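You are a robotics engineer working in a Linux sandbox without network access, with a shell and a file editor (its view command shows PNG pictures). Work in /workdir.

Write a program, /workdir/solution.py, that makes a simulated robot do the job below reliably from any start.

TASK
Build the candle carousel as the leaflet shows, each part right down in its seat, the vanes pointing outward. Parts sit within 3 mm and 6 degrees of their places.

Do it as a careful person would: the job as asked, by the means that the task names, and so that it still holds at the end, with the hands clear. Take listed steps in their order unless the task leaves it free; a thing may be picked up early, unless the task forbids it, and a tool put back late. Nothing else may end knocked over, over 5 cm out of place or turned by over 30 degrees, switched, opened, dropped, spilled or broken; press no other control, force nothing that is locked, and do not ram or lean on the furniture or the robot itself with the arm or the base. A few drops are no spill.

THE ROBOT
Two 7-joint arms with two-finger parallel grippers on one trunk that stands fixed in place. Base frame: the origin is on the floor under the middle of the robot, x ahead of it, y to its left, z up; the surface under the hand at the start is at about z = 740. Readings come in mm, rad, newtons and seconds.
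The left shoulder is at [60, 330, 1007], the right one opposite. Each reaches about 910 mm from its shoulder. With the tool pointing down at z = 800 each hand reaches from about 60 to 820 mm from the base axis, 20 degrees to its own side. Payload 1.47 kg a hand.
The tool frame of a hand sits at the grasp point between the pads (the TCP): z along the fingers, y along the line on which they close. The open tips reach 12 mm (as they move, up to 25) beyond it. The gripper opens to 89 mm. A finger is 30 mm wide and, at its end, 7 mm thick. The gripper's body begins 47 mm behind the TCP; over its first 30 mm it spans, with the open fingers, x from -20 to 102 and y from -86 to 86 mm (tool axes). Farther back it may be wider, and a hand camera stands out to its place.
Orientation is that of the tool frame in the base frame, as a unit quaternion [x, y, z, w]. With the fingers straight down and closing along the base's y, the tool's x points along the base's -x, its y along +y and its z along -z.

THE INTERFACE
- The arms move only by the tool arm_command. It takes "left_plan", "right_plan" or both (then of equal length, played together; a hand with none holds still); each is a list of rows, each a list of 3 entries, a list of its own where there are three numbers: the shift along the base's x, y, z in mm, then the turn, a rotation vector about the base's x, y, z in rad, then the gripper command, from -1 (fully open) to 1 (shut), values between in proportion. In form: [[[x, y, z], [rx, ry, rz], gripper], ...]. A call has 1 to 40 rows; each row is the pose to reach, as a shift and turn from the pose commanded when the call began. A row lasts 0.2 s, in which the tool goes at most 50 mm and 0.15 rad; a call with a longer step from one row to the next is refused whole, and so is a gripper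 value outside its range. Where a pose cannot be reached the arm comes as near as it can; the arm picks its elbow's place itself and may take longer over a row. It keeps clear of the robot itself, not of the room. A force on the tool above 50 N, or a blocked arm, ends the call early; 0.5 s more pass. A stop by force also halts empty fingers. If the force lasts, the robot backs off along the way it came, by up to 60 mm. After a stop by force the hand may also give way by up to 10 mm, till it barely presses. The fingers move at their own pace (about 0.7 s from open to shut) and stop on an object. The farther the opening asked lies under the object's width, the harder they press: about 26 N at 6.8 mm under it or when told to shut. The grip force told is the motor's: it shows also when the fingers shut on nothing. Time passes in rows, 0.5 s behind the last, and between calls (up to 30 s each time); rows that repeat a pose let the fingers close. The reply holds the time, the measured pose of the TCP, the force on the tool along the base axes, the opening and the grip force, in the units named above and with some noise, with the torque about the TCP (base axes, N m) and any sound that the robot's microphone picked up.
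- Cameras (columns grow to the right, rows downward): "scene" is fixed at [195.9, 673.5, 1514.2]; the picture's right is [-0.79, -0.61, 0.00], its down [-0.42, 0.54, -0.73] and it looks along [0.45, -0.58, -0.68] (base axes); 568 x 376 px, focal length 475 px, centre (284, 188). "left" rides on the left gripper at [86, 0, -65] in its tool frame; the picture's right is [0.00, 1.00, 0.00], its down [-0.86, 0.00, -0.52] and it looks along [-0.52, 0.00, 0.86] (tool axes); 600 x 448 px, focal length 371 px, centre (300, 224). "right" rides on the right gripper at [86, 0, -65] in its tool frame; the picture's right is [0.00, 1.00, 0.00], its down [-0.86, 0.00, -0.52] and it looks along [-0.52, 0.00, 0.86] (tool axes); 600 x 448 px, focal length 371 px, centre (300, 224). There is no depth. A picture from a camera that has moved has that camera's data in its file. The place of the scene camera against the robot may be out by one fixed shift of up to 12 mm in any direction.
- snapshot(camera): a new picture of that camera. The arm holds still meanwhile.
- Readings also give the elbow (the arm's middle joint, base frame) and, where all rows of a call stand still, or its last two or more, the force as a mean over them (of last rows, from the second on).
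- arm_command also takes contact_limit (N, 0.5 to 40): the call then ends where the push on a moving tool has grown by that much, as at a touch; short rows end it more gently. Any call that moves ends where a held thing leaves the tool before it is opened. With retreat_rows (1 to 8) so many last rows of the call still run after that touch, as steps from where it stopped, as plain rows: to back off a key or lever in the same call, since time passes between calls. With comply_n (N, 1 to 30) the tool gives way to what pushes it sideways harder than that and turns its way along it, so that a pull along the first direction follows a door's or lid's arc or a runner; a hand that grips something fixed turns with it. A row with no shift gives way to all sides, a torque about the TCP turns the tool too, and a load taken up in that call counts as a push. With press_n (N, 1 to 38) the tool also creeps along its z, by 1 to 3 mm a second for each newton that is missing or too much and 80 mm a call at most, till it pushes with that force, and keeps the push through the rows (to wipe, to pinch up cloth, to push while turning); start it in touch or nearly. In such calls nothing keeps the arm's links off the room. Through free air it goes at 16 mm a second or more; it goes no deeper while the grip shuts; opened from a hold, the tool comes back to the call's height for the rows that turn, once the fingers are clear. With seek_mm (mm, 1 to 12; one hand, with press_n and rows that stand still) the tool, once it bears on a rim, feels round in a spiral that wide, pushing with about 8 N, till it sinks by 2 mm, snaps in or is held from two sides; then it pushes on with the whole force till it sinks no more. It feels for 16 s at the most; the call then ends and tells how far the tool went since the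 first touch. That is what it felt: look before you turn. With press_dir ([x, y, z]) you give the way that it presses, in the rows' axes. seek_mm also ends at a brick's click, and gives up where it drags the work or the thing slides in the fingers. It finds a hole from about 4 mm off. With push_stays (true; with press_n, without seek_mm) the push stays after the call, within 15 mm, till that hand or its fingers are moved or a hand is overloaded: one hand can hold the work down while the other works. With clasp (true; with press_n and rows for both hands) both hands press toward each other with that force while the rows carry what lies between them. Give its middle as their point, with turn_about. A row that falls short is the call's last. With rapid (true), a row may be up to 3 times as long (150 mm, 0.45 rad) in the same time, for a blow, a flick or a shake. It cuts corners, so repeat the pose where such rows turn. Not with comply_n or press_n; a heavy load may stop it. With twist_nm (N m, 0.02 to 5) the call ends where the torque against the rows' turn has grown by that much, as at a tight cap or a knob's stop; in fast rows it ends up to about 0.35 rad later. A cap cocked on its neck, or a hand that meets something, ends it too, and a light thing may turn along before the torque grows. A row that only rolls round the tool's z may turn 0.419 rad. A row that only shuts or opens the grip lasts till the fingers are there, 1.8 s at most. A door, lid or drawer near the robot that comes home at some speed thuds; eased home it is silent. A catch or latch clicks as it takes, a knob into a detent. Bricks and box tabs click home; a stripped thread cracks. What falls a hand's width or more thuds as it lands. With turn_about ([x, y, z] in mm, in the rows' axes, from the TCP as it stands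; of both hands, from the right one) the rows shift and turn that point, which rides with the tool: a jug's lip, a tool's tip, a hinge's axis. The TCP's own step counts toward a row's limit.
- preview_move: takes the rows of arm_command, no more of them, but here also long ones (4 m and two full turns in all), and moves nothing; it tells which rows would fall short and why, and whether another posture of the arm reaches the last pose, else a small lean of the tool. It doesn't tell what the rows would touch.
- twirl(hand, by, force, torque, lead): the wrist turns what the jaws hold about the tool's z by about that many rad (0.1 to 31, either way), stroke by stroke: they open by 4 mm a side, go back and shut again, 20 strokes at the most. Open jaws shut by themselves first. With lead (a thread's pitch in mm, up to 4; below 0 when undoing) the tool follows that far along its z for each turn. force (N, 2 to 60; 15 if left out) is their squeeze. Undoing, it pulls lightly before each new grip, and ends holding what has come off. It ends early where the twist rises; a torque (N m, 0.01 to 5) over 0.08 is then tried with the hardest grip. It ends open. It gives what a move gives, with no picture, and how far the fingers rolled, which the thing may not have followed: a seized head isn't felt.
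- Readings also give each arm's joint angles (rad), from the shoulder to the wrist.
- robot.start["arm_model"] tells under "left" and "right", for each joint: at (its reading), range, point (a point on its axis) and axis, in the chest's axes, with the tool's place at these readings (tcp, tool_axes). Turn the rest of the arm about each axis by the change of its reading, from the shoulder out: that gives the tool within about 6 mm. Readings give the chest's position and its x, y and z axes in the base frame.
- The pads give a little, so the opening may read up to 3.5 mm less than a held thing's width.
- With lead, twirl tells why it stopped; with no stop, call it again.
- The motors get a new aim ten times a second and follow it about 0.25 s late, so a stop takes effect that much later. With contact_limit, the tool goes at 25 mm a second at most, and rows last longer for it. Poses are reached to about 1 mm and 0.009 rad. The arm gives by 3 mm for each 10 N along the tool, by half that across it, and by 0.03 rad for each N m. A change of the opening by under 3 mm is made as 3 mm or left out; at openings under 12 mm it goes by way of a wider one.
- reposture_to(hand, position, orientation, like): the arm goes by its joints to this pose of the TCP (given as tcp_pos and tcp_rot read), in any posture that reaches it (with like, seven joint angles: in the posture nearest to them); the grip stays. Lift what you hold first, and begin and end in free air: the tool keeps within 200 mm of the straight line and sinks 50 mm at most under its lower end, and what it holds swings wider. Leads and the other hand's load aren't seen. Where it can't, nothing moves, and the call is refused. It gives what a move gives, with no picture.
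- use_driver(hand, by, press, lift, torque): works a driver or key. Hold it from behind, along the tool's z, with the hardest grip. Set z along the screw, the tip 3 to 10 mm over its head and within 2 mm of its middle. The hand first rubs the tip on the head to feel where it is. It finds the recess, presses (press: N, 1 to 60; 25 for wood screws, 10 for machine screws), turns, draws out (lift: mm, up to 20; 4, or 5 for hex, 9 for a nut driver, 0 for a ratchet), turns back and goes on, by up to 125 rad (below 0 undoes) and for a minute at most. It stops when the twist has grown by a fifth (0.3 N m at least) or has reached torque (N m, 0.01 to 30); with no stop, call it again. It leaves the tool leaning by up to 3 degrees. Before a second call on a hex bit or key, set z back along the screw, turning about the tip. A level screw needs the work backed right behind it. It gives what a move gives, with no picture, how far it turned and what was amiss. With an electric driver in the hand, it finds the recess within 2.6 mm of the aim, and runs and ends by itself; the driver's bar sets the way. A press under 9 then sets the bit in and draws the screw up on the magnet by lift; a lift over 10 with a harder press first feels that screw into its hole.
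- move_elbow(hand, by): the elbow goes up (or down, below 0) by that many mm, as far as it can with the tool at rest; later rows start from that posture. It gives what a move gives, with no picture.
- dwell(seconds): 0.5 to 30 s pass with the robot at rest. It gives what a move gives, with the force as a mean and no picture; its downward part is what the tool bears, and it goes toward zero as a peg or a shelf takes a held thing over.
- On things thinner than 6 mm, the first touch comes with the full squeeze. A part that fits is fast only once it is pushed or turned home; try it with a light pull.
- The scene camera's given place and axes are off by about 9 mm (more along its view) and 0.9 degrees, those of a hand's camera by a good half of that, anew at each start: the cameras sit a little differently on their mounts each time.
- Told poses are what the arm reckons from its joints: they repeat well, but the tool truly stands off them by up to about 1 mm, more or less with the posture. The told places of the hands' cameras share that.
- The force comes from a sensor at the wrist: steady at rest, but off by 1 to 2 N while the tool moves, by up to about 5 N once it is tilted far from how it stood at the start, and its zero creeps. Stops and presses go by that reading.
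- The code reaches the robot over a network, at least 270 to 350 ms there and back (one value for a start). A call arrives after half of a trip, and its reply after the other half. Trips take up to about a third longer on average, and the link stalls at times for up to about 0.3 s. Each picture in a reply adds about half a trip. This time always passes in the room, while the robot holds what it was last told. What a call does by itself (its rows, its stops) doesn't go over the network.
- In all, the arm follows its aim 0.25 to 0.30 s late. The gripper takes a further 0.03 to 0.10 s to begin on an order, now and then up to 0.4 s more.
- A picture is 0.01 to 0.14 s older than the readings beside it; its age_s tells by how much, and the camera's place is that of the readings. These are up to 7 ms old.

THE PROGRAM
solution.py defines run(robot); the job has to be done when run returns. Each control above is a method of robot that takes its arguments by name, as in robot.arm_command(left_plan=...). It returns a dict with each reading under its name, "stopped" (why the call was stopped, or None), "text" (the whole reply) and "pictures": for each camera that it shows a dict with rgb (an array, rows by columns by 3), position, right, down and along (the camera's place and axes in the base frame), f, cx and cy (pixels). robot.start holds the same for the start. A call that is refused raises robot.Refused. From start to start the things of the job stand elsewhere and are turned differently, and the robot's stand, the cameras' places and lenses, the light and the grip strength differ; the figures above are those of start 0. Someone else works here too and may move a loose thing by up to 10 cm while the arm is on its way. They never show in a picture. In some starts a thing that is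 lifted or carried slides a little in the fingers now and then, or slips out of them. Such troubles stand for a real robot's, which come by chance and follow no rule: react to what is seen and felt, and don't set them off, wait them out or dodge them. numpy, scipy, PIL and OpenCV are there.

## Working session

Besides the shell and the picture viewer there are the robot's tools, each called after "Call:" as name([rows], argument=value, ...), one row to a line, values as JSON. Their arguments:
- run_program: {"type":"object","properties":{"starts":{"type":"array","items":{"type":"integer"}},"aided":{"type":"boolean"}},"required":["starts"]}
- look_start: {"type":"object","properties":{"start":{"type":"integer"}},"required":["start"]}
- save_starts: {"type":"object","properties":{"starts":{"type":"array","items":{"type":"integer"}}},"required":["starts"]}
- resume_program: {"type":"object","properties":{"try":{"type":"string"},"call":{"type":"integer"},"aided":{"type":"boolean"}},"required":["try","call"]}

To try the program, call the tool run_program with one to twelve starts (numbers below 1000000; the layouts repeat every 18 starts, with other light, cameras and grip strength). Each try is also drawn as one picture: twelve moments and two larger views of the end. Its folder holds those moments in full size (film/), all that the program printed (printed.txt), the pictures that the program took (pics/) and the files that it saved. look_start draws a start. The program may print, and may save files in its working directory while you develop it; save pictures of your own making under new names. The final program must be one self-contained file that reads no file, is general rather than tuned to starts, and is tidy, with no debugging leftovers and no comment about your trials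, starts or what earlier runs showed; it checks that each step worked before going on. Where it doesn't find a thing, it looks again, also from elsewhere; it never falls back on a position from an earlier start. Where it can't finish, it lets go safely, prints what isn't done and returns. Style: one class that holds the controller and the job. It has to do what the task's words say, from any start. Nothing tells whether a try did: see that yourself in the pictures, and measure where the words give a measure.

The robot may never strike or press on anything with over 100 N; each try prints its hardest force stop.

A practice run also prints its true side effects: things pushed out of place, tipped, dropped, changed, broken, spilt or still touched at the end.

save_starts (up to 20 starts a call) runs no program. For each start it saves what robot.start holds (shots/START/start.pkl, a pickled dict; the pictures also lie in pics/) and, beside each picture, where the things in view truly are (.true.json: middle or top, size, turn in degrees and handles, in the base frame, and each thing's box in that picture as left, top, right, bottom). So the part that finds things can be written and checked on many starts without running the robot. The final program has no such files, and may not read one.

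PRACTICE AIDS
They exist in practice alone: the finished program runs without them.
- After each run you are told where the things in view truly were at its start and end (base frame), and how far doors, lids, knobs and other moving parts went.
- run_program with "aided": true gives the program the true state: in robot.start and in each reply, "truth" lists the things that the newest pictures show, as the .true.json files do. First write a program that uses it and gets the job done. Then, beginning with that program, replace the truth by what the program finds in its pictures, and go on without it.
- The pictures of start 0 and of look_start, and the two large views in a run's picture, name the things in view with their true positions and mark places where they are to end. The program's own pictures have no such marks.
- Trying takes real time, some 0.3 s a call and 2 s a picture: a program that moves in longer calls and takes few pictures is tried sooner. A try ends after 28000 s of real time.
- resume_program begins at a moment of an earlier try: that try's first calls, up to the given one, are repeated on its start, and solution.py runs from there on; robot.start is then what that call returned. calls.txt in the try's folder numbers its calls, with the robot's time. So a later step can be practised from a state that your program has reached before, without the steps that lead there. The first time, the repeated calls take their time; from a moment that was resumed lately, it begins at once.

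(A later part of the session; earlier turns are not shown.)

```bash
cd /workdir; sed -n 1,380p src/f_job.py
```

```text
# ---------------------------------------------------------------- the job

class CarouselBuilder:
    """Moves the arms, keeps track of the things on the table and builds the carousel."""

    def __init__(self, robot):
        self.robot, self.readings = robot, robot.start
        chest = frame(np.transpose(robot.start["chest axes"]), robot.start["chest position"])
        self.hands = [self.make_hand(name, chest) for name in SIDE]
        self.things, self.table, self.base, self.last_seen = [], None, None, None
        self.floor, self.drawn_in, self.failures = TALLEST, False, Counter()
        self.seats = [SimpleNamespace(kind=kind, on=on, rims=rims, pose=pose, part=None)
                      for kind, on, rims, poses in STEPS for pose in poses]

    def make_hand(self, name, chest):
        hand = thing("hand", None, pieces=[])
        hand.name, hand.side, hand.arm = name, SIDE[name], read_arm(self.robot.start["arm_model"][name], chest)
        hand.camera, hand.white = thing("camera", MOUNT, hand, []), None
        hand.grip, hand.parked, hand.way_out, hand.load, hand.plan = -1.0, False, None, None, None
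        self.read(hand)
        hand.aim = hand.pose
        return hand

    def note(self, *words):
        pass

    # ------------------------------------------------------------ moving

    def read(self, hand):
        position, orientation, angles, hand.opening = (
            self.readings[f"{hand.name}_{key}"] for key in ("tcp_pos", "tcp_rot", "joint angles", "opening"))
        hand.pose, hand.angles = frame(Rotation.from_quat(orientation).as_matrix(), position), np.array(angles)

    def check_load(self, hand):
        if hand.load and hand.opening < min(hand.plan.grasp.width, GRIPS[hand.load.kind].width) - 4.5:
            item, hand.load = hand.load, None
            self.lose(item)
            raise RuntimeError(f"the {item.kind} slipped out of the fingers")

    def follow(self, hand, poses, **options):
        """Takes the tool through the poses, one a row. Returns whether it was stopped on the way."""
        batch = 40 if options else 20
        for first in range(0, len(poses), batch):
            rows = np.array(poses[first:first + batch])
            plan = [[step[:3].tolist(), step[3:].tolist(), hand.grip] for step in gap(hand.aim, rows)]
            self.readings = self.robot.arm_command(**{hand.name + "_plan": plan}, **options)
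            self.read(hand)
            lag, stopped = gap(rows[-1], hand.pose), self.readings["stopped"]
            astray = stopped or norm(lag[:3]) > 9 or norm(lag[3:]) > 0.03
            hand.aim = hand.pose if astray else between(rows[-1], hand.pose, 0.25)
            if astray and "as was asked" not in str(stopped):
                self.note("astray", hand.name, lag, stopped or self.readings["text"][-250:])
            self.check_load(hand)
            if astray:
                return True
        return False

    def line(self, hand, goal, step=30.0, **options):
        way = gap(hand.aim, goal)
        count = int(max(norm(way[:3]) / step, norm(way[3:]) / 0.1)) + 1
        return self.follow(hand, [between(hand.aim, goal, (k + 1) / count) for k in range(count)], **options)

    def set_grip(self, hand, opening):
        hand.grip = float(np.clip(1 - opening / 44.5, -1, 1))
        self.follow(hand, [hand.aim])

    def back_out(self, hand):
        """Leaves a tight spot the way that was planned for it."""
        goal, hand.way_out = hand.way_out, None
        if goal is not None:
            self.line(hand, goal, 10)

    def obstacles(self, *ignored):
        ignored += tuple(hand.load for hand in self.hands)
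        return clouds([item for item in self.things if not any(item is other for other in ignored)])

    def clearance(self, hand, angles, boxes, points):
        """The room that the arm, the gripper and its load have in each posture."""
        poses = forward(hand.arm, angles)[0]
        result = np.minimum(room(poses, boxes, points, self.floor), link_room(hand.arm, angles, points))
        if hand.load:
            result = np.minimum(result, room(poses @ hand.load.pose, part_boxes(hand.load.kind), points, self.floor))
        return result

    def routes(self, hand, goal):
        """Paths in joint angles from here to a goal: straight, or lifted and drawn in at either end."""
        lifts = ((0, 0), (50, 0), (110, 20), (110, 90), (180, 60), (200, 150), (280, 220))
        ends = []
        for pose, angles in ((hand.pose, hand.angles), (forward(hand.arm, goal[None])[0][0], goal)):
            inward = hand.arm.points[0, :2] - pose[:2, 3]
            poses = np.array([shift(*inward / norm(inward) * pull, up) @ pose for up, pull in lifts[1:]])
            raised, reached = inverse(hand.arm, hand.side, poses, np.tile(angles, (len(poses), 1)))
            ends.append([(0, angles)] + [(sum(lift), q) for lift, q, ok in zip(lifts[1:], raised, reached) if ok])
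        for (_, first), (_, second) in sorted(product(*ends), key=lambda pair: pair[0][0] + pair[1][0]):
            corners = [hand.angles, first, second, goal]
            yield np.vstack([np.linspace(a, b, int(abs(b - a).max() / 0.004) + 2) for a, b in zip(corners, corners[1:])])

    def route(self, hand, angles, opening):
        """Tool poses along the shortest path to a posture that keeps clear of all known things."""
        boxes, points = hand_boxes(max(hand.opening, opening), min(hand.opening, opening)), self.obstacles()
        at_ends = self.clearance(hand, np.array([hand.angles, angles]), boxes, points)
        most, best = -9, None
        for path in self.routes(hand, angles):
            poses = forward(hand.arm, path)[0]
            checks = spaced(poses, 14, 0.1)
            away = norm(poses[checks, None, :3, 3] - poses[[0, -1], :3, 3], axis=2)
            needed = np.minimum((at_ends - 1 + away / 8).min(1), 15)
            spare = (self.clearance(hand, path[checks], boxes, points) - needed).min()
            if spare > most:
                most, best = spare, poses
            if spare >= 0:
                break
        if best is None:
            raise RuntimeError("there is no clear way for the arm")
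        return list(best[spaced(best, 42, 0.125)])

    def go(self, hand, goal, angles=None, opening=None):
        """Goes to a pose through free air, and changes to the planned posture if the arm ends in another."""
        if angles is None:
            angles = inverse(hand.arm, hand.side, goal[None])[0][0]
        poses = self.route(hand, angles, opening or hand.opening)[:-1] + [goal]
        if opening:
            hand.grip = float(np.clip(1 - opening / 44.5, -1, 1))
        hand.parked = False
        if self.follow(hand, poses):
            if self.readings["stopped"]:
                raise RuntimeError("the arm was stopped on its way")
            self.follow(hand, self.route(hand, angles, hand.opening)[:-1] + [goal])
        elbows = forward(hand.arm, np.array([hand.angles, angles]))[2][:, 3]
        miss = norm(gap(goal, hand.pose)[:3])
        if miss < 60 and (miss > 3 or norm(elbows[0] - elbows[1]) > 60 or abs(hand.angles - angles).max() > 0.9):
            self.note("reposture", hand.name, miss, norm(elbows[0] - elbows[1]), hand.angles - angles)
            with suppress(self.robot.Refused):
                self.readings = self.robot.reposture_to(hand=hand.name, position=goal[:3, 3].tolist(), like=angles.tolist(),
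                                                        orientation=Rotation.from_matrix(goal[:3, :3]).as_quat().tolist())
                self.read(hand)
                hand.aim = between(goal, hand.pose, 0.5)
                self.check_load(hand)
        if norm(gap(goal, hand.pose)[:3]) > 8:
            raise RuntimeError("the arm fell short of its goal")

    def park(self, hand):
        if not hand.parked:
            self.go(hand, shift(340, 460 * hand.side, 1090) @ turn("z", 100 * hand.side) @ DOWN)
            hand.parked = True

    def travel(self, hand, goal, angles=None, opening=None):
        """Goes to a pose with the other arm out of the way."""
        for other in self.hands:
            if other is not hand:
                self.park(other)
        self.go(hand, goal, angles, opening)

    def assess(self, hand, ways, boxes, points, slack=0.0):
        """Costs of ways (each a row of tool poses), infinite where one is out of reach or blocked; and their first postures."""
        wrists = (ways @ shift(z=-247))[..., :3, 3]
        shoulders = np.array([other.arm.points[0, :2] for other in self.hands])
        usable = ((hand.side * ways[..., 1, 3] > -240) & (wrists[..., 0] > 175) & (wrists[..., 2] > TABLE + 70)
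                  & (norm(wrists[..., None, :2] - shoulders, axis=-1).min(-1) > 195)).all(1)
        angles = np.zeros(ways.shape[:2] + (7,))
        if usable.any():
            solved, reached = inverse(hand.arm, hand.side, ways[usable].reshape(-1, 4, 4))
            angles[usable] = solved.reshape(-1, ways.shape[1], 7)
            usable[usable] = reached.reshape(-1, ways.shape[1]).all(1)
        usable &= np.ptp(angles, axis=1).max(1) < 1.0
        costs = np.where(usable, awkwardness(angles).max(1), np.inf)
        for k in np.flatnonzero(usable):
            free = room(ways[k], boxes, points).min() if room(ways[k], boxes, points[:0], self.floor).min() > -slack else -np.inf
            free = min(free, link_room(hand.arm, angles[k], points).min()) if free > -slack else free
            costs[k] += max(8 - free, 0) ** 2 / 16 if free > -slack else np.inf
        return costs, angles[:, 0]

    # ------------------------------------------------------------ looking

    def snap(self, hand):
        picture = self.robot.snapshot(camera=hand.name)["pictures"][hand.name]
        rgb = picture["rgb"].astype(np.float32)
        if hand.white is None:
            hand.white = np.median(rgb[(rgb.min(2) > 70) & (np.ptp(rgb, axis=2) < 0.17 * rgb.max(2))], 0)
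        axes = Rotation.from_matrix(np.c_[picture["right"], picture["down"], picture["along"]]).as_matrix()
        return SimpleNamespace(hand=hand, tool=frame(axes @ MOUNT[:3, :3].T, hand.pose[:3, 3]), layers={},
                               image=cv2.GaussianBlur(rgb, (0, 0), 0.6) * (TABLE_GREY / hand.white),
                               fingers=thing("fingers", np.eye(4), hand, fingers(hand.opening)))

    def view_from(self, hand, poses, opening=None):
        """Takes a picture from the best of some tool poses. Returns a list, which is empty if none of them will do."""
        points = self.obstacles()
        costs, angles = self.assess(hand, poses[:, None], hand_boxes(max(hand.opening, opening or 0) + 20, 0), points)
        if hand.load:
            costs[room(poses @ hand.load.pose, part_boxes(hand.load.kind), points, self.floor) < 15] = np.inf
        best = np.argmin(costs + 0.5 * norm(angles - hand.angles, axis=1))
        if np.isinf(costs[best]):
            return []
        self.travel(hand, poses[best], angles[best], opening)
        return [self.snap(hand)]

    def look_at(self, hand, point, distance, spins, opening=None, pitches=(-15, 0, 20, 40)):
        back = shift(*-distance * np.array([-0.42, 0, 0.91]) - MOUNT[:3, 3])
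        poses = [shift(*point) @ turn("z", spin) @ DOWN @ turn("y", pitch) @ back for spin in spins for pitch in pitches]
        return self.view_from(hand, np.array(poses), opening)

    def look_around(self, hand, point, distance, openings=(None,) * 3, **options):
        """Pictures of a point from three sides."""
        bearing = np.degrees(np.arctan2(*(point - hand.arm.points[0])[1::-1]))
        return [view for spin, opening in zip((260, 150, 50), openings) for view in self.look_at(
            hand, point, distance, bearing + hand.side * spin + np.array([-25, 0, 25]), opening, **options)]

    def sweep(self, hand, stations):
        return [view for x, y, yaw, pitch in stations for view in self.view_from(hand, np.array(
            [shift(x - back, y * hand.side, 1065) @ turn("z", yaw * hand.side) @ DOWN @ turn("y", pitch) for back in (0, 30)]), 89)]

    def survey(self):
        """Looks the table over, measures how the cameras sit on the hands and finds all things."""
        views = []
        for stations in STATIONS:
            for hand in self.hands:
                own = self.sweep(hand, stations)
                fit(own, [freedom(hand.camera, 8, 1)], ["fingers"], [], (40, 20, 8))
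                views += own
            self.table = table_top(views)
            found = guesses(views, "base", shift(), 90, {}, self.table)
            if found:
                break
        else:
            raise RuntimeError("the base wasn't found")
        self.base = thing("base", found[0][1])
        for hand in self.hands[::-1]:
            views += self.look_around(hand, self.base.pose[:3, 3] + (0, 0, 22), 320, (12, 34, 18))
        self.calibrate(views, (14, 8, 4))
        self.things = discover(views, {"base": 1}, [], self.table)
        if not self.things:
            raise RuntimeError("the base wasn't found")
        self.base = self.things[0]
        self.complete(views)
        self.calibrate(views, (4, 2, 2))
        if self.missing(PARTS | FIXTURES):
            self.complete(views + [view for hand in self.hands for view in self.sweep(hand, STATIONS[1])])
        self.floor = TABLE

    def calibrate(self, views, widths):
        free = [freedom(hand.camera, 8, 1) for hand in self.hands] + [freedom(self.base, (10, 10, 0), (0, 0, 5))]
        traces = fit(views, free, ["fingers", self.base], self.things, widths)
        self.note("calibration", support(traces, self.base), [gap(MOUNT, hand.camera.pose) for hand in self.hands])

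    def missing(self, counts):
        lacking = {kind: count - sum(item.kind == kind for item in self.things) for kind, count in counts.items()}
        return {kind: count for kind, count in lacking.items() if count > 0}

    def complete(self, views):
        for counts in (PARTS, FIXTURES):
            self.things += discover(views, self.missing(counts), self.things, self.table)
        self.note("missing", self.missing(PARTS | FIXTURES))

    def lose(self, item):
        self.things = [other for other in self.things if other is not item]
        self.last_seen = np.r_[centre(item)[:2], TABLE + 10]

    def search(self):
        """Looks for the parts whose places aren't known: first where one was last seen, then all over the table."""
        views = []
        for stations in (None, *STATIONS):
            if stations:
                views += [view for hand in self.hands for view in self.sweep(hand, stations)]
            elif self.last_seen is not None:
                views += self.look_around(self.hands[int(self.last_seen[1] < 0)], self.last_seen, 340, (89,) * 3)
            if views:
                self.things += discover(views, self.missing(PARTS), self.things, self.table, fallen=True)
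            self.note("SEARCH", self.missing(PARTS), self.things[-1].kind, gap(np.eye(4), located(self.things[-1])))
            if not self.missing(PARTS):
                break
        self.last_seen = None

    def loose(self, kind):
        return [item for item in self.things if item.kind == kind and item.parent is None]

    def assembly(self):
        return [item for item in self.things if lineage(item)[-1] is self.base]

    def measure_assembly(self, views, widths=(8, 4, 2)):
        """Fits the base and what is built on it to the pictures. Returns whether it was found there."""
        self.base.pose = shift(z=TABLE - self.base.pose[2, 3]) @ self.base.pose
        built, free = self.assembly(), [freedom(self.base, (2, 2, 0.4), (0, 0, 1))]
        for seat in self.seats:
            if seat.part and seat.kind in PLAY:
                seat.part.pose = frame(upright(seat.part.pose)[:3, :3], seat.pose[:3, 3])
                free.append(freedom(seat.part, *PLAY[seat.kind]))
        shares = np.array([support(traces, item) for traces in [fit(views, free, built, self.things, widths)] for item in built])
        self.note("assembly", shares[:, 0] @ shares[:, 1] / max(shares[:, 1].sum(), 1), int(shares[:, 1].sum()),
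                  *[gap(f.pivot @ f.rest, f.item.pose) for f in free if f.item.kind in ("base", "hub")])
        return shares[:, 0] @ shares[:, 1] >= 0.35 * shares[:, 1].sum()

    def find_base_again(self, hand):
        """Looks for the base from high up after it has been moved."""
        self.note("BASE LOST")
        self.back_out(hand)
        lowest = min(hand.pose[2, 3] - 25, *clouds([hand.load] if hand.load else [])[:, 2])
        self.line(hand, shift(z=max(TALLEST + 10 - lowest, 0)) @ hand.aim, 15)
        self.floor = TALLEST
        try:
            views = self.look_around(hand, self.base.pose[:3, 3] + (0, 0, 22), 450)
        finally:
            self.floor = TABLE
        built = self.assembly()
        others = [item for item in self.things if item.parent is None and item is not self.base]
        for item in discover(views, {"base": 1}, others, self.table) if views else []:
            self.base.pose = upright(item.pose) @ turn("z", 180 * (item.pose[:3, 0] @ built[0].pose[:3, 0] < 0))
        if not views or not self.measure_assembly(views, (14, 7, 3, 2)):
            raise RuntimeError("the base wasn't found again")

    def measure_load(self, hand, views, keep=False, plain=False):
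        """Fits the held part to the pictures, both as it was held and as if it had slid. Returns whether it has slid."""
        item = hand.load
        start, axis, fits = item.pose, item.pose[:3, 2], []
        pivot = shift(z=tip(hand.opening) - 10) @ turn("y", np.degrees(np.arctan2(-axis[0], -axis[2])))
        spin = 3 if item.kind in ("turntable", "hub") else 0.3
        for shifts, wide in (((0.4, 0.3, 0.05), plain), ((2, 0.3, 2), True)):
            item.pose = start
            free = freedom(item, shifts, (0.3, 2.5 if wide else 1, spin), pivot)
            share, length = support(fit(views, [free], [item], self.things, (16,) * wide + (8, 4, 2)), item)
            fits.append((share, item.pose))
        self.note("load", item.kind, *[x for share, pose in fits for x in (share, gap(inv(pivot) @ start, inv(pivot) @ pose))])
        slid = fits[1][0] > fits[0][0] + 0.1
        share, pose = fits[int(slid)]
        item.pose = start if keep else pose
        if share < 0.3 and length > 30:
            raise RuntimeError(f"the {item.kind} lies askew in the fingers")
        return slid

    def show_load(self, hand):
        """Measures the held part against the bare table, where its far end shows clearly."""
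        end = (inv(hand.camera.pose) @ hand.load.pose)[:3, 3]
        pixels = project(end) + np.vstack([circle(12, 6), circle(30, 12)])
        others, poses = [item for item in self.things if item is not hand.load], []
        for x, y, z in product(range(-180, 181, 45), range(-225, 226, 45), (0, 60)):
            view = SimpleNamespace(hand=hand, tool=shift(x, y, z) @ hand.aim)
            eye, aim = apply(located(hand.camera, view), np.array([0 * end, end]))
            behind = eye + (aim - eye) * (eye[2] - TABLE) / max(eye[2] - aim[2], 1)
            if on_table(self.table + (0, 0, 40), behind) and not first_hits(view, others, pixels)[2].any():
                poses.append(view.tool)
        for view in self.view_from(hand, np.array(poses)) if poses else []:
            self.measure_load(hand, [view], plain=True)

    def measure_seated(self, seat, views):
        """How well a part shows in its seat, in how many points, and the pose in which it fits the pictures best."""
        item = seat.part
        start = item.pose
        free = freedom(item, (0.4, 0.4, 3), (3, 3, 2) if seat.kind in ("vane", "hub") else (1, 1, 1))
        share, length = support(fit(views, [free], [item], self.things, (10, 5, 2)), item)
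        measured, item.pose = item.pose, start
        self.note("SEATED", seat.kind, share, length, gap(start, measured))
        return share, length, measured

    # ------------------------------------------------------------ planning

    def carrier(self, seat):
        return next(item for item in self.assembly() if item.kind == seat.on)

    def seat_pose(self, seat):
        return located(self.carrier(seat)) @ seat.pose

    def assess_visits(self, hand, goals, option, *ignored):
        """Costs of going to each goal along the fingers, to take a part there or leave it, and of lifting from there."""
        ways = np.stack([goals @ shift(z=-back) for back in (HOVER, 50, 25, 0)] + [shift(z=LIFT) @ goals], 1)
        return self.assess(hand, ways, hand_boxes(option.width + option.play, option.width), self.obstacles(*ignored))

    def assess_seat(self, hand, seat, held, *ignored, slack=0.0):
        """Costs of putting a part into a seat in each of its spins, with the tool at this pose in the part's frame."""
        grip = GRIPS[seat.kind]
        goals = np.array([self.seat_pose(seat) @ turn("z", spin) @ held for spin in grip.spins])
        ways = np.stack([shift(z=hover_height(seat) * share) @ goals for share in (1, 0.6, 0.3, 0)]
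                        + [goals @ shift(z=-back) for back in (30, RETREAT)], 1)
        points, mouth = self.obstacles(*ignored), (self.seat_pose(seat) @ shift(z=seat.rims[0] + 20))[:3, 3]
        costs, angles = self.assess(hand, ways, hand_boxes(grip.width + 6, grip.width), points, slack)
        points = points[points[:, 2] > mouth[2] - 8]
        for k in np.flatnonzero(costs < np.inf):
            costs[k] += 4 * (distance(points, (ways[k, 2] @ MOUNT)[:3, 3], mouth) < 6)
        return costs, angles
```

```bash
cd /workdir; sed -n 381,740p src/f_job.py; cat dev/wrap.py
```

```text
    def cheapest(self, item, options, onward):
        """The cheapest hand and grasp for a part, given a function that tells the costs of where it may go then."""
        best = SimpleNamespace(cost=np.inf)
        for option, hand in product(options, self.hands):
            cost = option.cost + (hand.side * centre(item)[1] < 0) + self.failures[item.kind, hand.name, round(option.cost)]
            if cost < best.cost - 0.3 and norm(centre(item)[:2] - hand.arm.points[0, :2]) < 900:
                poses = np.array([turn("z", spin) @ option.pose for spin in option.spins])
                picks, starts = self.assess_visits(hand, item.pose @ poses, option, item)
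                if cost + picks.min() < best.cost:
                    places, ends = onward(hand, option)
                    totals = cost + picks[:, None] + places + 0.12 * (
                        norm(starts[:, None] - ends, axis=2) + norm(starts - hand.angles, axis=1)[:, None])
                    k, end = np.unravel_index(totals.argmin(), totals.shape)
                    if totals[k, end] < best.cost:
                        best = SimpleNamespace(cost=totals[k, end], hand=hand, item=item, grasp=option, held=poses[k],
                                               angles=starts[k], end=end, origin=item.pose)
        return best

    def plan_seating(self, items, seats, enough=12):
        """A plan to put one of the parts into one of the seats: the first that is cheap enough, or else the cheapest."""
        best = SimpleNamespace(cost=np.inf)
        for seat, item in product(seats, items):
            options = [option for option in grasps(item) if option.fit_for_seat]
            plan = self.cheapest(item, options, lambda hand, option: self.assess_seat(hand, seat, option.pose, item))
            plan.seat = seat
            best = min(best, plan, key=lambda other: other.cost)
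            if best.cost < enough:
                break
        return best

    def free_places(self, item, rest):
        """Poses in which a part could rest on the table with room round it, those near the base first."""
        points, level = self.obstacles(item)[::5, :2], shift(*-apply(rest, middle(item.kind)[None])[0, :2], TABLE) @ rest
        spots = [np.array(spot, float) for spot in product(range(400, 701, 30), range(-540, 541, 30))]
        spots = [spot for spot in spots if on_table(self.table + (0, 0, 90), spot)]
        clear = np.array([min(norm(points - spot, axis=1).min() - np.ptp(cloud(item.kind), axis=0).max() / 2, 50) for spot in spots])
        chosen = []
        for k in np.argsort(norm(np.array(spots) - (500, self.base.pose[1, 3]), axis=1) - 8 * clear):
            if clear[k] > 10 and len(chosen) < 4 and all(norm(spots[k] - spot) > 90 for spot in chosen):
                chosen.append(spots[k])
        return [[shift(*spot) @ turn("z", yaw) @ level for yaw in range(0, 360, 45)] for spot in chosen]

    def plan_relay(self, item, seats):
        """A plan to move a part that can't go straight into a seat to a place from which it can."""
        options, start = grasps(item), item.pose
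        if item.kind in ("pillar", "spindle") and start[2, 2] > 0.9:
            return None
        rest = shift() if item.kind in ("tree", "candle") else shift(*-start[:2, 3], -clouds([item])[:, 2].min()) @ start
        for targets in self.free_places(item, rest):
            onward = []
            for item.pose in targets:
                onward.append(self.plan_seating([item], seats[:1]).cost)
            item.pose = start

            def put_down(hand, option):
                costs, angles = self.assess_visits(hand, np.array(targets) @ option.pose, option, item)
                return costs + onward, angles
            plan = self.cheapest(item, options, put_down) if min(onward) < 16 else None
            if plan and plan.cost < np.inf:
                plan.target = targets[plan.end]
                return plan
        return None

    # ------------------------------------------------------------ handling

    def refit(self, item, views, widths):
        """Fits a loose part to the pictures. Returns whether the last of them shows it."""
        lying = item.kind == "vane" or item.pose[2, 2] < 0.95
        lean = 2.5 if lying else 0.7 * (item.kind == "spindle")
        free = freedom(item, (4, 4, 0.3 * lying), (lean, lean, 5))
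        fit(views, [free], [item], self.things, widths)
        fitted = item.pose
        share, length = support(fit(views[-1:], [freedom(item, 0.7, 0.7)], [item], self.things, (5, 2)), item)
        self.note("refit", item.kind, round(share, 2), length, gap(free.pivot @ free.rest, fitted), gap(fitted, item.pose)[:3])
        item.pose = fitted
        if share < 0.3 and length > 15:
            self.lose(item)
            raise RuntimeError(f"the {item.kind} has been moved")

    def pick(self, plan):
        hand, item, option = plan.hand, plan.item, plan.grasp
        hand.plan = plan
        self.travel(hand, item.pose @ plan.held @ shift(z=-HOVER), plan.angles, option.width + option.play)
        views = [self.snap(hand)]
        self.refit(item, views, (14, 7, 3, 2))
        hand.way_out = hand.aim
        for back, step in ((22, 12), (0, 4)):
            if self.line(hand, item.pose @ plan.held @ shift(z=-back), step, contact_limit=4):
                raise RuntimeError(f"the fingers met something beside the {item.kind}")
            views.append(self.snap(hand))
            self.refit(item, views, (7, 3, 2))
        standing = inv(hand.pose) @ item.pose
        self.set_grip(hand, 0)
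        self.note("gripped", item.kind, hand.opening, gap(inv(plan.held), standing))
        if not min(option.width, GRIPS[item.kind].width) - 3.5 < hand.opening < option.width + 2:
            self.set_grip(hand, option.width + option.play)
            raise RuntimeError(f"the grip on the {item.kind} isn't right")
        # The pads centre the part and turn it flat to them; within their plane it stays as it stood.
        pads = shift(z=tip(option.width) - 8)
        offset = gap(np.eye(4), inv(pads) @ standing @ plan.held @ pads) * (1, 0, 1, 0, 1, 0)
        plan.origin = item.pose
        item.pose, item.parent, hand.load = pads @ screw(offset) @ inv(plan.held @ pads), hand, item
        hand.way_out = shift(z=LIFT) @ hand.aim
        self.back_out(hand)

    def release(self, hand, pose, parent=None, play=6):
        item, hand.load = hand.load, None
        item.pose, item.parent = pose, parent
        self.set_grip(hand, max(hand.opening, hand.plan.grasp.width) + play)
        hand.way_out = hand.aim @ shift(z=-RETREAT)

    def set_down(self, hand, targets):
        """Leaves the held part at the best of some poses."""
        goals = np.array(targets) @ inv(hand.load.pose)
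        costs, angles = self.assess_visits(hand, goals, hand.plan.grasp)
        k = costs.argmin() if costs.min() < np.inf else 0
        self.travel(hand, shift(z=LIFT) @ goals[k], inverse(hand.arm, hand.side, shift(z=LIFT) @ goals[k:k + 1], angles[k:k + 1]
                                                             if costs[k] < np.inf else None)[0][0])
        hand.way_out = hand.aim
        if not self.line(hand, shift(z=12) @ goals[k], 5, contact_limit=3):
            self.line(hand, shift(z=-2) @ goals[k], 1.5, contact_limit=2.5)
        self.release(hand, targets[k])
        self.back_out(hand)

    def over(self, hand, seat, height, aside=shift()):
        """The tool pose that holds the part so high over its seat."""
        return self.seat_pose(seat) @ aside @ shift(z=height) @ hand.plan.spin @ inv(hand.load.pose)

    def offset(self, hand, seat):
        """Where the held part is, seen from its seat."""
        return (inv(self.seat_pose(seat)) @ located(hand.load))[:3, 3]

    def hover(self, hand, seat):
        """Brings the held part over its seat and measures both. Returns the picture."""
        for _ in range(3):
            costs, angles = self.assess_seat(hand, seat, inv(hand.load.pose), slack=2)
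            k = np.argmin(costs + 0.12 * norm(angles - hand.angles, axis=1))
            if np.isinf(costs[k]):
                raise RuntimeError(f"the {seat.kind}'s seat can't be reached")
            hand.plan.spin = turn("z", GRIPS[seat.kind].spins[k])
            self.travel(hand, self.over(hand, seat, hover_height(seat)), angles[k])
            if seat.kind == "spindle":
                self.show_load(hand)
                self.travel(hand, self.over(hand, seat, hover_height(seat)), angles[k])
            views = [self.snap(hand)]
            slid = self.measure_load(hand, views, keep=seat.kind == "spindle")
            if not self.measure_assembly(views, (14, 7, 3, 2)):
                self.find_base_again(hand)
            elif not (slid and seat.kind == "spindle"):
                return views
        raise RuntimeError(f"the {seat.kind} and its seat can't be measured")

    def enter(self, hand, seat, rim):
        """Feels for the hole at one of a seat's rims. Returns the offset from the seat's axis at which the part went in."""
        sight = (inv(self.seat_pose(seat)) @ located(hand.camera))[:3, 3] - self.offset(hand, seat)
        along = sight[:2] / norm(sight[:2])
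        lean = 0 if rim == seat.rims[0] else 1 / (seat.rims[0] - rim)
        for k, (ahead, across) in enumerate(FEELING):
            x, y = ahead * along + across * along[::-1] * (-1, 1)
            aside = screw(np.array([x, y, rim, lean * y, -lean * x, 0])) @ shift(z=-rim)
            self.line(hand, self.over(hand, seat, rim + 3, aside), 2, **({} if k else {"contact_limit": 4}))
            above = self.offset(hand, seat)
            self.line(hand, self.over(hand, seat, rim - 6, aside), 1, contact_limit=6)
            height = self.offset(hand, seat)[2] - rim
            self.note("try", seat.kind, (ahead, across), above - (x, y, rim + 3), self.offset(hand, seat) - (x, y, rim))
            if height < -4:
                return aside
            if height > 0.8:
                # The part hangs lower than it seemed, which means farther along the line of sight.
                hand.load.pose = hand.load.pose @ shift(*-hand.plan.spin[:3, :3].T @ sight * height / sight[2])
            self.line(hand, shift(z=3 - min(height, 0)) @ hand.aim, 3)
        return None

    def insert(self, hand, seat, views):
        """Lowers the held part through the rims of its seat. Returns whether it has gone down to the bottom."""
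        spindle, aside = seat.kind == "spindle", shift()
        hand.way_out = hand.aim
        for rim in seat.rims:
            first = rim == seat.rims[0]
            self.line(hand, self.over(hand, seat, rim + (6 if first else 30), aside), 5, contact_limit=6)
            views = views[:1] + [self.snap(hand)]
            if self.measure_load(hand, views[1:], keep=spindle and first) and spindle and first:
                return False
            if not self.measure_assembly(views[1:] + views[:1]):
                return False
            aside = self.enter(hand, seat, rim)
            if aside is None:
                return False
        for limit in (3, 7, 14):
            self.line(hand, self.over(hand, seat, -4, aside), 1.2, contact_limit=limit)
            self.note("DOWN", seat.kind, self.offset(hand, seat))
            if self.offset(hand, seat)[2] < 1.5:
                break
        found = self.measure_assembly([self.snap(hand)])
        offset = self.offset(hand, seat)
        return found and norm(offset[:2]) < 5 and offset[2] < min(seat.rims[-1] - 3, 8)

    def place(self, hand, seat):
        """Puts the held part into a seat and checks that it sits right down in it."""
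        for _ in range(3):
            if self.insert(hand, seat, self.hover(hand, seat)):
                break
            self.note("AGAIN", seat.kind)
            self.back_out(hand)
            self.show_load(hand)
        else:
            raise RuntimeError(f"the {seat.kind} doesn't go into its seat")
        seat.part = hand.load
        self.release(hand, seat.pose @ hand.plan.spin, self.carrier(seat))
        views = [self.snap(hand)]
        self.back_out(hand)
        views.append(self.snap(hand))
        self.measure_assembly(views)
        self.check_seat(seat, views)

    def check_seat(self, seat, views):
        """Counts a part as loose again if the pictures show it standing proud of its seat, or as lost if it's gone."""
        share, length, measured = self.measure_seated(seat, views)
        gone, proud = share < 0.2, measured[2, 3] - seat.pose[2, 3] > 3.3 and share > 0.5
        if length > 40 and (gone or proud) and not any(item.parent is seat.part for item in self.things):
            item, seat.part = seat.part, None
            item.pose, item.parent = located(item.parent) @ measured, None
            if gone:
                self.lose(item)
            raise RuntimeError(f"a {seat.kind} isn't right down in its seat")

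    def draw_base_in(self, towards):
        """Slides the base a little nearer to a shoulder, by an empty candle cup. Returns whether there was room for it."""
        built = self.assembly()
        others = self.obstacles(*built)
        others = others[others[:, 2] < TABLE + 50, :2] - self.base.pose[:2, 3]
        moves = sorted(np.vstack([circle(44, 24), circle(30, 24)]), key=lambda move: norm(self.base.pose[:2, 3] + move - towards))
        moves = [move for move in moves if move[0] < -20 and norm(others - move, axis=1).min() > 121]
        cups = [self.seat_pose(seat) for seat in self.seats if seat.kind == "candle" and not seat.part]
        if not moves or not cups:
            return False
        move, option = shift(*moves[0]), grasp(0, None, 23, 7, ROUND)
        cup = max(cups, key=lambda pose: pose[:2, 3] @ moves[0])
        goals = np.array([cup @ shift(z=-33) @ turn("z", spin) @ other.pose for other in square_grasps("candle")[:7] for spin in ROUND])
        choices = []
        for hand in self.hands:
            costs, angles = self.assess_visits(hand, goals, option)
            costs += self.assess_visits(hand, move @ goals, option, *built)[0]
            choices.append((costs.min(), hand, goals[costs.argmin()], angles[costs.argmin()]))
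        cost, hand, goal, angles = min(choices, key=lambda choice: choice[0])
        if np.isinf(cost):
            return False
        self.note("DRAG", hand.name, cost, moves[0])
        held = inv(self.base.pose) @ goal
        self.travel(hand, goal @ shift(z=-HOVER), angles, 30)
        if not self.measure_assembly([self.snap(hand)], (14, 7, 3, 2)):
            self.find_base_again(hand)
            return True
        hand.way_out = hand.aim
        if self.line(hand, self.base.pose @ held, 5, contact_limit=4):
            raise RuntimeError("the fingers met something beside the cup")
        self.set_grip(hand, 0)
        before, self.drawn_in = hand.pose[:2, 3], True
        self.line(hand, move @ hand.aim, 3, contact_limit=15)
        self.base.pose = shift(*hand.pose[:2, 3] - before) @ self.base.pose
        self.set_grip(hand, 30)
        hand.way_out = hand.aim @ shift(z=-HOVER)
        self.back_out(hand)
        if not self.measure_assembly([self.snap(hand)], (24, 12, 6, 3, 2)):
            self.find_base_again(hand)
        return True

    # ------------------------------------------------------------ building

    def put_in(self, kind):
        """Gets one more part of this kind into its seat, or at least prepares the way for that."""
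        if not self.loose(kind) or self.last_seen is not None:
            self.search()
        items = sorted(self.loose(kind), key=lambda item: centre(item)[0] - 20 * centre(item)[2])
        if not items:
            raise RuntimeError(f"a {kind} can't be found")
        seats = [seat for seat in self.seats if seat.kind == kind and not seat.part]
        if kind != "vane":
            seats = [max(seats, key=lambda seat: self.seat_pose(seat)[0, 3])]
        plan = self.plan_seating(items, seats)
        shoulder = self.hands[int(centre(items[0])[1] < 0)].arm.points[0, :2]
        if kind == "candle" and plan.cost > 6 and not self.drawn_in and self.base.pose[0, 3] > 580 and self.draw_base_in(shoulder):
            return
        if plan.cost < np.inf:
            self.note("PLAN", kind, plan.hand.name, round(plan.cost, 1), "pitch", round(np.degrees(np.arcsin(plan.held[2, 0]))))
            self.carry_out(plan, lambda: self.place(plan.hand, plan.seat))
            return
        for item in items:
            relay = self.plan_relay(item, seats)
            if relay:
                self.note("RELAY", kind, relay.hand.name, round(relay.cost, 1), relay.target[:3, 3])
                self.carry_out(relay, lambda: self.set_down(relay.hand, [relay.target]))
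                return
        if self.base.pose[0, 3] < 560 or not self.draw_base_in(shoulder):
            raise RuntimeError(f"no {kind} can be reached and put in")

    def carry_out(self, plan, put):
        """Picks a part and puts it somewhere. A hand and grasp that fail count as dearer from then on."""
        key = plan.item.kind, plan.hand.name, round(plan.grasp.cost)
        self.failures[key] += 1
        self.pick(plan)
        put()
        self.failures.clear()

    def let_go(self):
        """Leaves tight spots and puts down what a hand holds: where it came from, or on a free place."""
        for hand in self.hands:
            self.back_out(hand)
            if hand.load:
                self.set_down(hand, [hand.plan.origin])

    def inspect(self):
        """Looks at the finished carousel from several sides and checks every seat."""
        point = self.base.pose[:3, 3] + (0, 0, 100)
        views = [view for hand in self.hands[::-1] for view in self.look_around(hand, point, 340, (89,) * 3, pitches=(-30, -15, 0))]
        self.measure_assembly(views)
        for seat in self.seats[::-1]:
            self.check_seat(seat, views)

    def build(self):
        """Works through the leaflet's steps, and has another go where something goes wrong."""
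        setbacks = {}
        while True:
            kind = next((seat.kind for seat in self.seats if not seat.part), None)
            filled = sum(seat.part is not None for seat in self.seats)
            setbacks[filled] = setbacks.get(filled, -1) + 1
            if setbacks[filled] > 7:
                return
            try:
                self.let_go()
                if kind is None:
                    return self.inspect()
                self.put_in(kind)
            except (RuntimeError, self.robot.Refused) as trouble:
                self.note("TROUBLE", trouble)
                print("Setback:", trouble)

    def run(self):
        for step in (self.survey, self.build, self.let_go, *(partial(self.park, hand) for hand in self.hands)):
            try:
                if self.base or step != self.build:
                    step()
            except (RuntimeError, self.robot.Refused) as trouble:
                self.note("TROUBLE", trouble)
                print("Stopped:", trouble)
        undone = [seat.kind for seat in self.seats if not seat.part]
        print("Not in their seats: " + ", ".join(undone) if undone else "The carousel is built.")


def run(robot):
    CarouselBuilder(robot).run()


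# ---------------------------------------------------------------- development wrapper
import pickle, time, traceback
np.set_printoptions(precision=2, suppress=True, linewidth=220)


class Dev(CarouselBuilder):
    def __init__(self, robot):
        self.log = open("log.txt", "w", buffering=1)
        self.count, self.t0 = 0, time.time()
        super().__init__(robot)

    def note(self, *words):
        def short(w):
            if isinstance(w, (float, np.floating)):
                return "%.2f" % w
            if isinstance(w, (tuple, list)):
                return "(" + " ".join(short(x) for x in w) + ")"
            if isinstance(w, np.ndarray) and w.shape == (6,):
                return str(np.r_[w[:3], np.degrees(w[3:])])
            return str(w)
        print("%.0f/%.0f p%d" % (self.readings["time"], time.time() - self.t0, self.count) + " c%d" % self.robot.calls, *map(short, words), file=self.log)

    def snap(self, hand):
        view = super().snap(hand)
        self.count += 1
        view.number = self.count
        index = {id(item): k for k, item in enumerate(self.things)}
        pickle.dump(dict(hand=hand.name, tool=view.tool, image=np.clip(view.image, 0, 255).astype(np.uint8), opening=hand.opening,
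                         camera=hand.camera.pose, truth=self.truth(), time=self.readings["time"],
                         things=[(t.kind, located(t), any(t is h.load for h in self.hands)) for t in self.things]), open("v%03d.pkl" % self.count, "wb"))
        for t in self.truth() or []:
            kind = t["name"].split()[-1]
            mine = [centre(item) for item in self.things if item.kind == kind]
            if mine and kind in PARTS or kind == "base" and mine:
                off = min((np.array(t["centre"]) - c for c in mine), key=norm)
                if norm(off) > (7.5 if kind == "vane" else 2.2):
                    self.note("   TRUTH", kind, t["centre"], "off", off, "tilt", t["tilt"])
        return view

    def truth(self):
        return getattr(self.robot, "last_truth", None)


class Proxy:
    def __init__(self, robot):
        self.robot, self.start, self.Refused, self.calls = robot, robot.start, robot.Refused, 0
        self.record = open("calls.pkl", "wb")

    def __getattr__(self, name):
        if name == "last_truth":
        method = getattr(self.robot, name)

        def call(**arguments):
            self.calls += 1
            reply = method(**arguments)
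            if name == "snapshot":
                self.last_truth = reply.get("truth")
            pickle.dump((self.calls, name, {k: v for k, v in reply.items() if k != "pictures"}), self.record)
            self.record.flush()
            return reply
        return call


def run(robot):
    job = Dev(Proxy(robot))
    try:
        job.run()
    except Exception:
        job.note(traceback.format_exc())
        print(traceback.format_exc()[-300:])
```

```bash
cd /workdir; cat tmp/s5.py; cat tmp/ov2.py; cat tmp/s4.py; ls runs | tail -20; grep -n "spindle" runs/015_start57/log.txt | head -40
```

```text
from ov2 import *
ims=[]
for d,n in (('015_start57',88),('015_start57',89),('015_start57',90),('015_start70',78),('015_start70',79),('015_start70',80),('015_start6',78),('015_start6',79),('015_start6',80),('015_start6',81)):
    d='/workdir/runs/'+d
    D=world(d,n); v=mkview(D); N=world(d,n+1); T=[thing(k,p) for k,p,h in N['things']]; it=[t for t in T if t.kind=='spindle'][0]
    it.pose=D['tool']@inv(N['tool'])@it.pose if any(h for k,p,h in N['things']) else [p for k,p,h in D['things'] if h][0]
    c=project(in_camera(it,v)[:3,3]).astype(int); S=8
    im=cv2.resize(np.clip(v.image*1.4,0,255).astype(np.uint8),None,fx=S,fy=S,interpolation=cv2.INTER_CUBIC)
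    for t in T:
      if t.kind in('spindle','beam','turntable'):
        for p in project(apply(in_camera(t,v),outline(v,t,[]).points)): cv2.circle(im,tuple(int(x) for x in (p+0.5)*S),2,(0,255,255) if t is it else (0,255,0),-1)
    ims.append(im[(c[1]-26)*S:(c[1]+22)*S,(c[0]-18)*S:(c[0]+18)*S])
sheet(ims)
"""python ov2.py RUN n.. [crop] [xS] [k=kind,...] : fits nothing; shows outline points green (supported) / red using the NEXT picture's model"""
from ov import *
def show(v,things,traced,S=2,crop=None,w=2):
    im=cv2.resize(np.clip((v.image/255)**0.7*255,0,255).astype(np.uint8),None,fx=S,fy=S,interpolation=cv2.INTER_CUBIC)
    for t in traced:
        tr=outline(v,t,things)
        if not len(tr.points): continue
        find_edges(tr,w); ok=tr.found&(abs(misses(tr)[0])<tr.slack)
        for p,o,f in zip(project(apply(in_camera(t,v),tr.points)),ok,tr.found):
            cv2.circle(im,tuple(int(round(x)) for x in (p+0.5)*S-0.5),1 if S>1 else 0,(0,255,0) if o else (255,255,0) if f else (255,0,255),-1)
    if crop: im=im[crop[1]*S:crop[3]*S,crop[0]*S:crop[2]*S]
    return im
def sheet(ims):
    c=min(len(ims),max(1,1500//ims[0].shape[1]))
    while len(ims)%c: ims.append(ims[0]*0)
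    Image.fromarray(np.vstack([np.hstack(ims[i:i+c]) for i in range(0,len(ims),c)])).save('/workdir/tmp/a.png')
if __name__=='__main__':
    crop=None; ims=[]; S=1; ns=[]; kinds=None; nxt=0
    for a in sys.argv[1:]:
        if a[:2]=='k=': kinds=a[2:].split(',')
        elif '_' in a: d=glob.glob('/workdir/runs/'+a)[0]
        elif ',' in a: crop=list(map(int,a.split(',')))
        elif a[0]=='x': S=int(a[1:])
        elif a=='next': nxt=1
        else: ns.append((d,int(a)))
    for d,n in ns:
        D=world(d,n); v=mkview(D); T=[thing(k,p) for k,p,h in D['things']]
        N=world(d,n+nxt)['things']
        if len(N)==len(T):
            for t,(k,p,h),(_,_,h0) in zip(T,N,D['things']):
                if not h and not h0: t.pose=p
        im=show(v,T,[t for t in T if not kinds or t.kind in kinds],S,crop).copy(); cv2.putText(im,str(n),(3,15),0,0.5,(255,255,0),1); ims.append(im)
    sheet(ims)
from ov import *
import re
for d in sorted(sum((glob.glob('/workdir/runs/'+a+'*') for a in sys.argv[2:]),[])):
    out={}
    for l in open(d+'/log.txt'):
        m=re.match(r'\S+ p(\d+) c\d+ try %s \((\S+) (\S+)\) \[(.*?)\] \[(.*?)\]'%sys.argv[1],l)
        if not m: continue
        n=int(m.group(1)); D=world(d,n); v=mkview(D); T=D['things']
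        held=[p for k,p,h in T if h][0]
        car={'spindle':'beam','candle':'base','pillar':'base','tree':'turntable'}[sys.argv[1]]
        B=[p for k,p,h in T if k==car][0]; s=B[:3,:3].T@(located(v.hand.camera,v)[:3,3]-held[:3,3]); a=s[:2]/norm(s[:2]); e=np.array(m.group(5).split(),float)
        out.setdefault(n,['p%d %d°'%(n,np.degrees(np.arctan2(norm(s[:2]),s[2])))]).append('(%.1f %.1f)%s'%(float(m.group(2))+e[:2]@a,float(m.group(3))+e[:2]@(a[::-1]*(-1,1)),'IN' if e[2]<-4 else ''))
    for o in out.values(): print(d[-11:],*o)
012_start6
012_start8
012_start9
013_start52
014_start4
014_start54
014_start57
014_start59
014_start6
014_start61
014_start64
014_start70
015_start4
015_start54
015_start57
015_start6
015_start61
015_start62
015_start64
015_start70
118:440/620 p84 c215 PLAN spindle left 2.70 pitch 8
119:445/625 p85 c217 refit spindle 0.95 66 [-0.76  2.05  0.    1.05  0.24 -0.04] [-0.09  0.23  0.02]
120:449/628 p86 c219 refit spindle 0.97 122 [-1.23  0.52 -0.    0.17  0.59  0.32] [-0.24  0.01 -0.17]
121:452/630 p87 c221 refit spindle 0.99 162 [-1.58  0.05 -0.    0.    0.8   1.14] [-0.35  0.04 -0.46]
122:454/632 p87 c222 gripped spindle 16.10 [-1.48 -0.54 -0.98  0.4  -0.78 -1.11]
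123:462/642 p88 c226 load spindle 0.81 [-2.15 -0.47 -0.03  0.2  -1.03 -0.  ] 0.76 [-1.6  -0.49  0.82  0.21 -0.54 -0.  ]
124:464/644 p89 c228 load spindle 0.89 [-1.41 -0.13 -0.01  0.04 -0.64 -0.01] 0.87 [-2.83 -0.08  0.47  0.02 -1.07 -0.  ]
126:467/649 p90 c230 load spindle 0.88 [-1.33  0.01 -0.01 -0.01 -0.6  -0.  ] 0.87 [-2.84  0.08  0.24 -0.04 -1.15 -0.  ]
128:472/657 p90 c232 try spindle (0 0) [-0.5   0.47 -0.67] [0.41 0.62 0.84]
129:478/666 p90 c235 try spindle (1 0) [-0.47  0.29 -0.5 ] [0.11 0.89 0.01]
130:483/674 p90 c238 try spindle (-1 0) [ 0.56 -0.64 -0.01] [ 0.9  -0.39 -0.01]
131:488/682 p90 c241 try spindle (0 1) [-0.43 -0.84 -0.61] [ 0.42  0.22 -0.  ]
132:493/690 p90 c244 try spindle (0 -1) [-0.34 -1.21 -0.11] [-0.23  0.95  0.1 ]
133:498/698 p90 c247 try spindle (2 0.50) [-0.51 -1.81 -0.51] [-0.74  0.15  0.09]
134:504/707 p90 c250 try spindle (-2 -0.50) [-0.32 -1.46 -0.81] [-0.1  -0.59 -5.81]
135:507/717 p91 c252 load spindle 0.86 [-1.64  0.03 -0.02 -0.02 -0.59 -0.  ] 0.85 [-2.54  0.06 -0.05 -0.04 -0.96 -0.  ]
137:515/732 p91 c254 try spindle (0 0) [-0.38 -0.59 -0.13] [0.26 0.41 0.18]
138:520/746 p91 c257 try spindle (1 0) [ 0.54 -0.59  0.21] [0.44 0.13 0.11]
139:525/759 p91 c260 try spindle (-1 0) [ 0.48 -0.5   0.17] [-0.51  0.16 -6.53]
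140:530/770 p91 c261 DOWN spindle [-0.67 -0.48  0.37]
143:535/786 p94 c266 SEATED spindle 0.79 181 [ 0.13 -0.32 -0.71  0.09 -0.25  0.05]
158:578/863 p100 c284    TRUTH spindle (615.00 -33.00 855.00) off [ 1.14 -0.01  1.96] tilt 0
173:591/887 p103 c290    TRUTH spindle (615.00 -33.00 855.00) off [ 1.1  -0.26  2.19] tilt 0
183:595/890 p104 c292    TRUTH spindle (615.00 -33.00 855.00) off [ 1.1  -0.26  2.19] tilt 0
193:598/893 p105 c294    TRUTH spindle (615.00 -33.00 855.00) off [ 1.1  -0.26  2.19] tilt 0
204:606/904 p106 c298    TRUTH spindle (615.00 -33.00 855.00) off [ 1.1  -0.26  2.19] tilt 0
219:621/941 p108 c306    TRUTH spindle (615.00 -33.00 855.00) off [ 1.24 -0.28  2.03] tilt 0
229:623/948 p109 c308    TRUTH spindle (615.00 -33.00 855.00) off [ 1.35 -0.12  2.28] tilt 0
240:626/951 p110 c310    TRUTH spindle (615.00 -33.00 855.00) off [ 1.35 -0.12  2.28] tilt 0
254:634/961 p111 c312    TRUTH spindle (615.00 -33.00 855.00) off [ 1.69 -0.09  2.65] tilt 0
266:637/965 p112 c314    TRUTH spindle (615.00 -33.00 855.00) off [ 1.69 -0.09  2.65] tilt 0
278:640/967 p113 c316    TRUTH spindle (615.00 -33.00 855.00) off [ 1.69 -0.09  2.65] tilt 0
291:652/983 p114 c321    TRUTH spindle (615.00 -33.00 855.00) off [ 1.69 -0.09  2.65] tilt 0
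321:701/1062 p123 c347    TRUTH spindle (615.00 -33.00 855.00) off [ 1.65 -0.36  1.63] tilt 0
336:713/1094 p124 c353    TRUTH spindle (615.00 -33.00 855.00) off [ 1.51 -0.33  2.11] tilt 0
343:716/1102 p125 c355    TRUTH spindle (615.00 -33.00 855.00) off [ 1.62 -0.5   1.77] tilt 0
349:718/1106 p126 c357    TRUTH spindle (615.00 -33.00 855.00) off [ 1.62 -0.5   1.77] tilt 0
357:730/1117 p127 c361    TRUTH spindle (615.00 -33.00 855.00) off [ 1.25 -0.29  1.97] tilt 0
362:734/1121 p128 c363    TRUTH spindle (615.00 -33.00 855.00) off [ 1.25 -0.29  1.97] tilt 0
367:736/1124 p129 c365    TRUTH spindle (615.00 -33.00 855.00) off [ 1.25 -0.29  1.97] tilt 0
```

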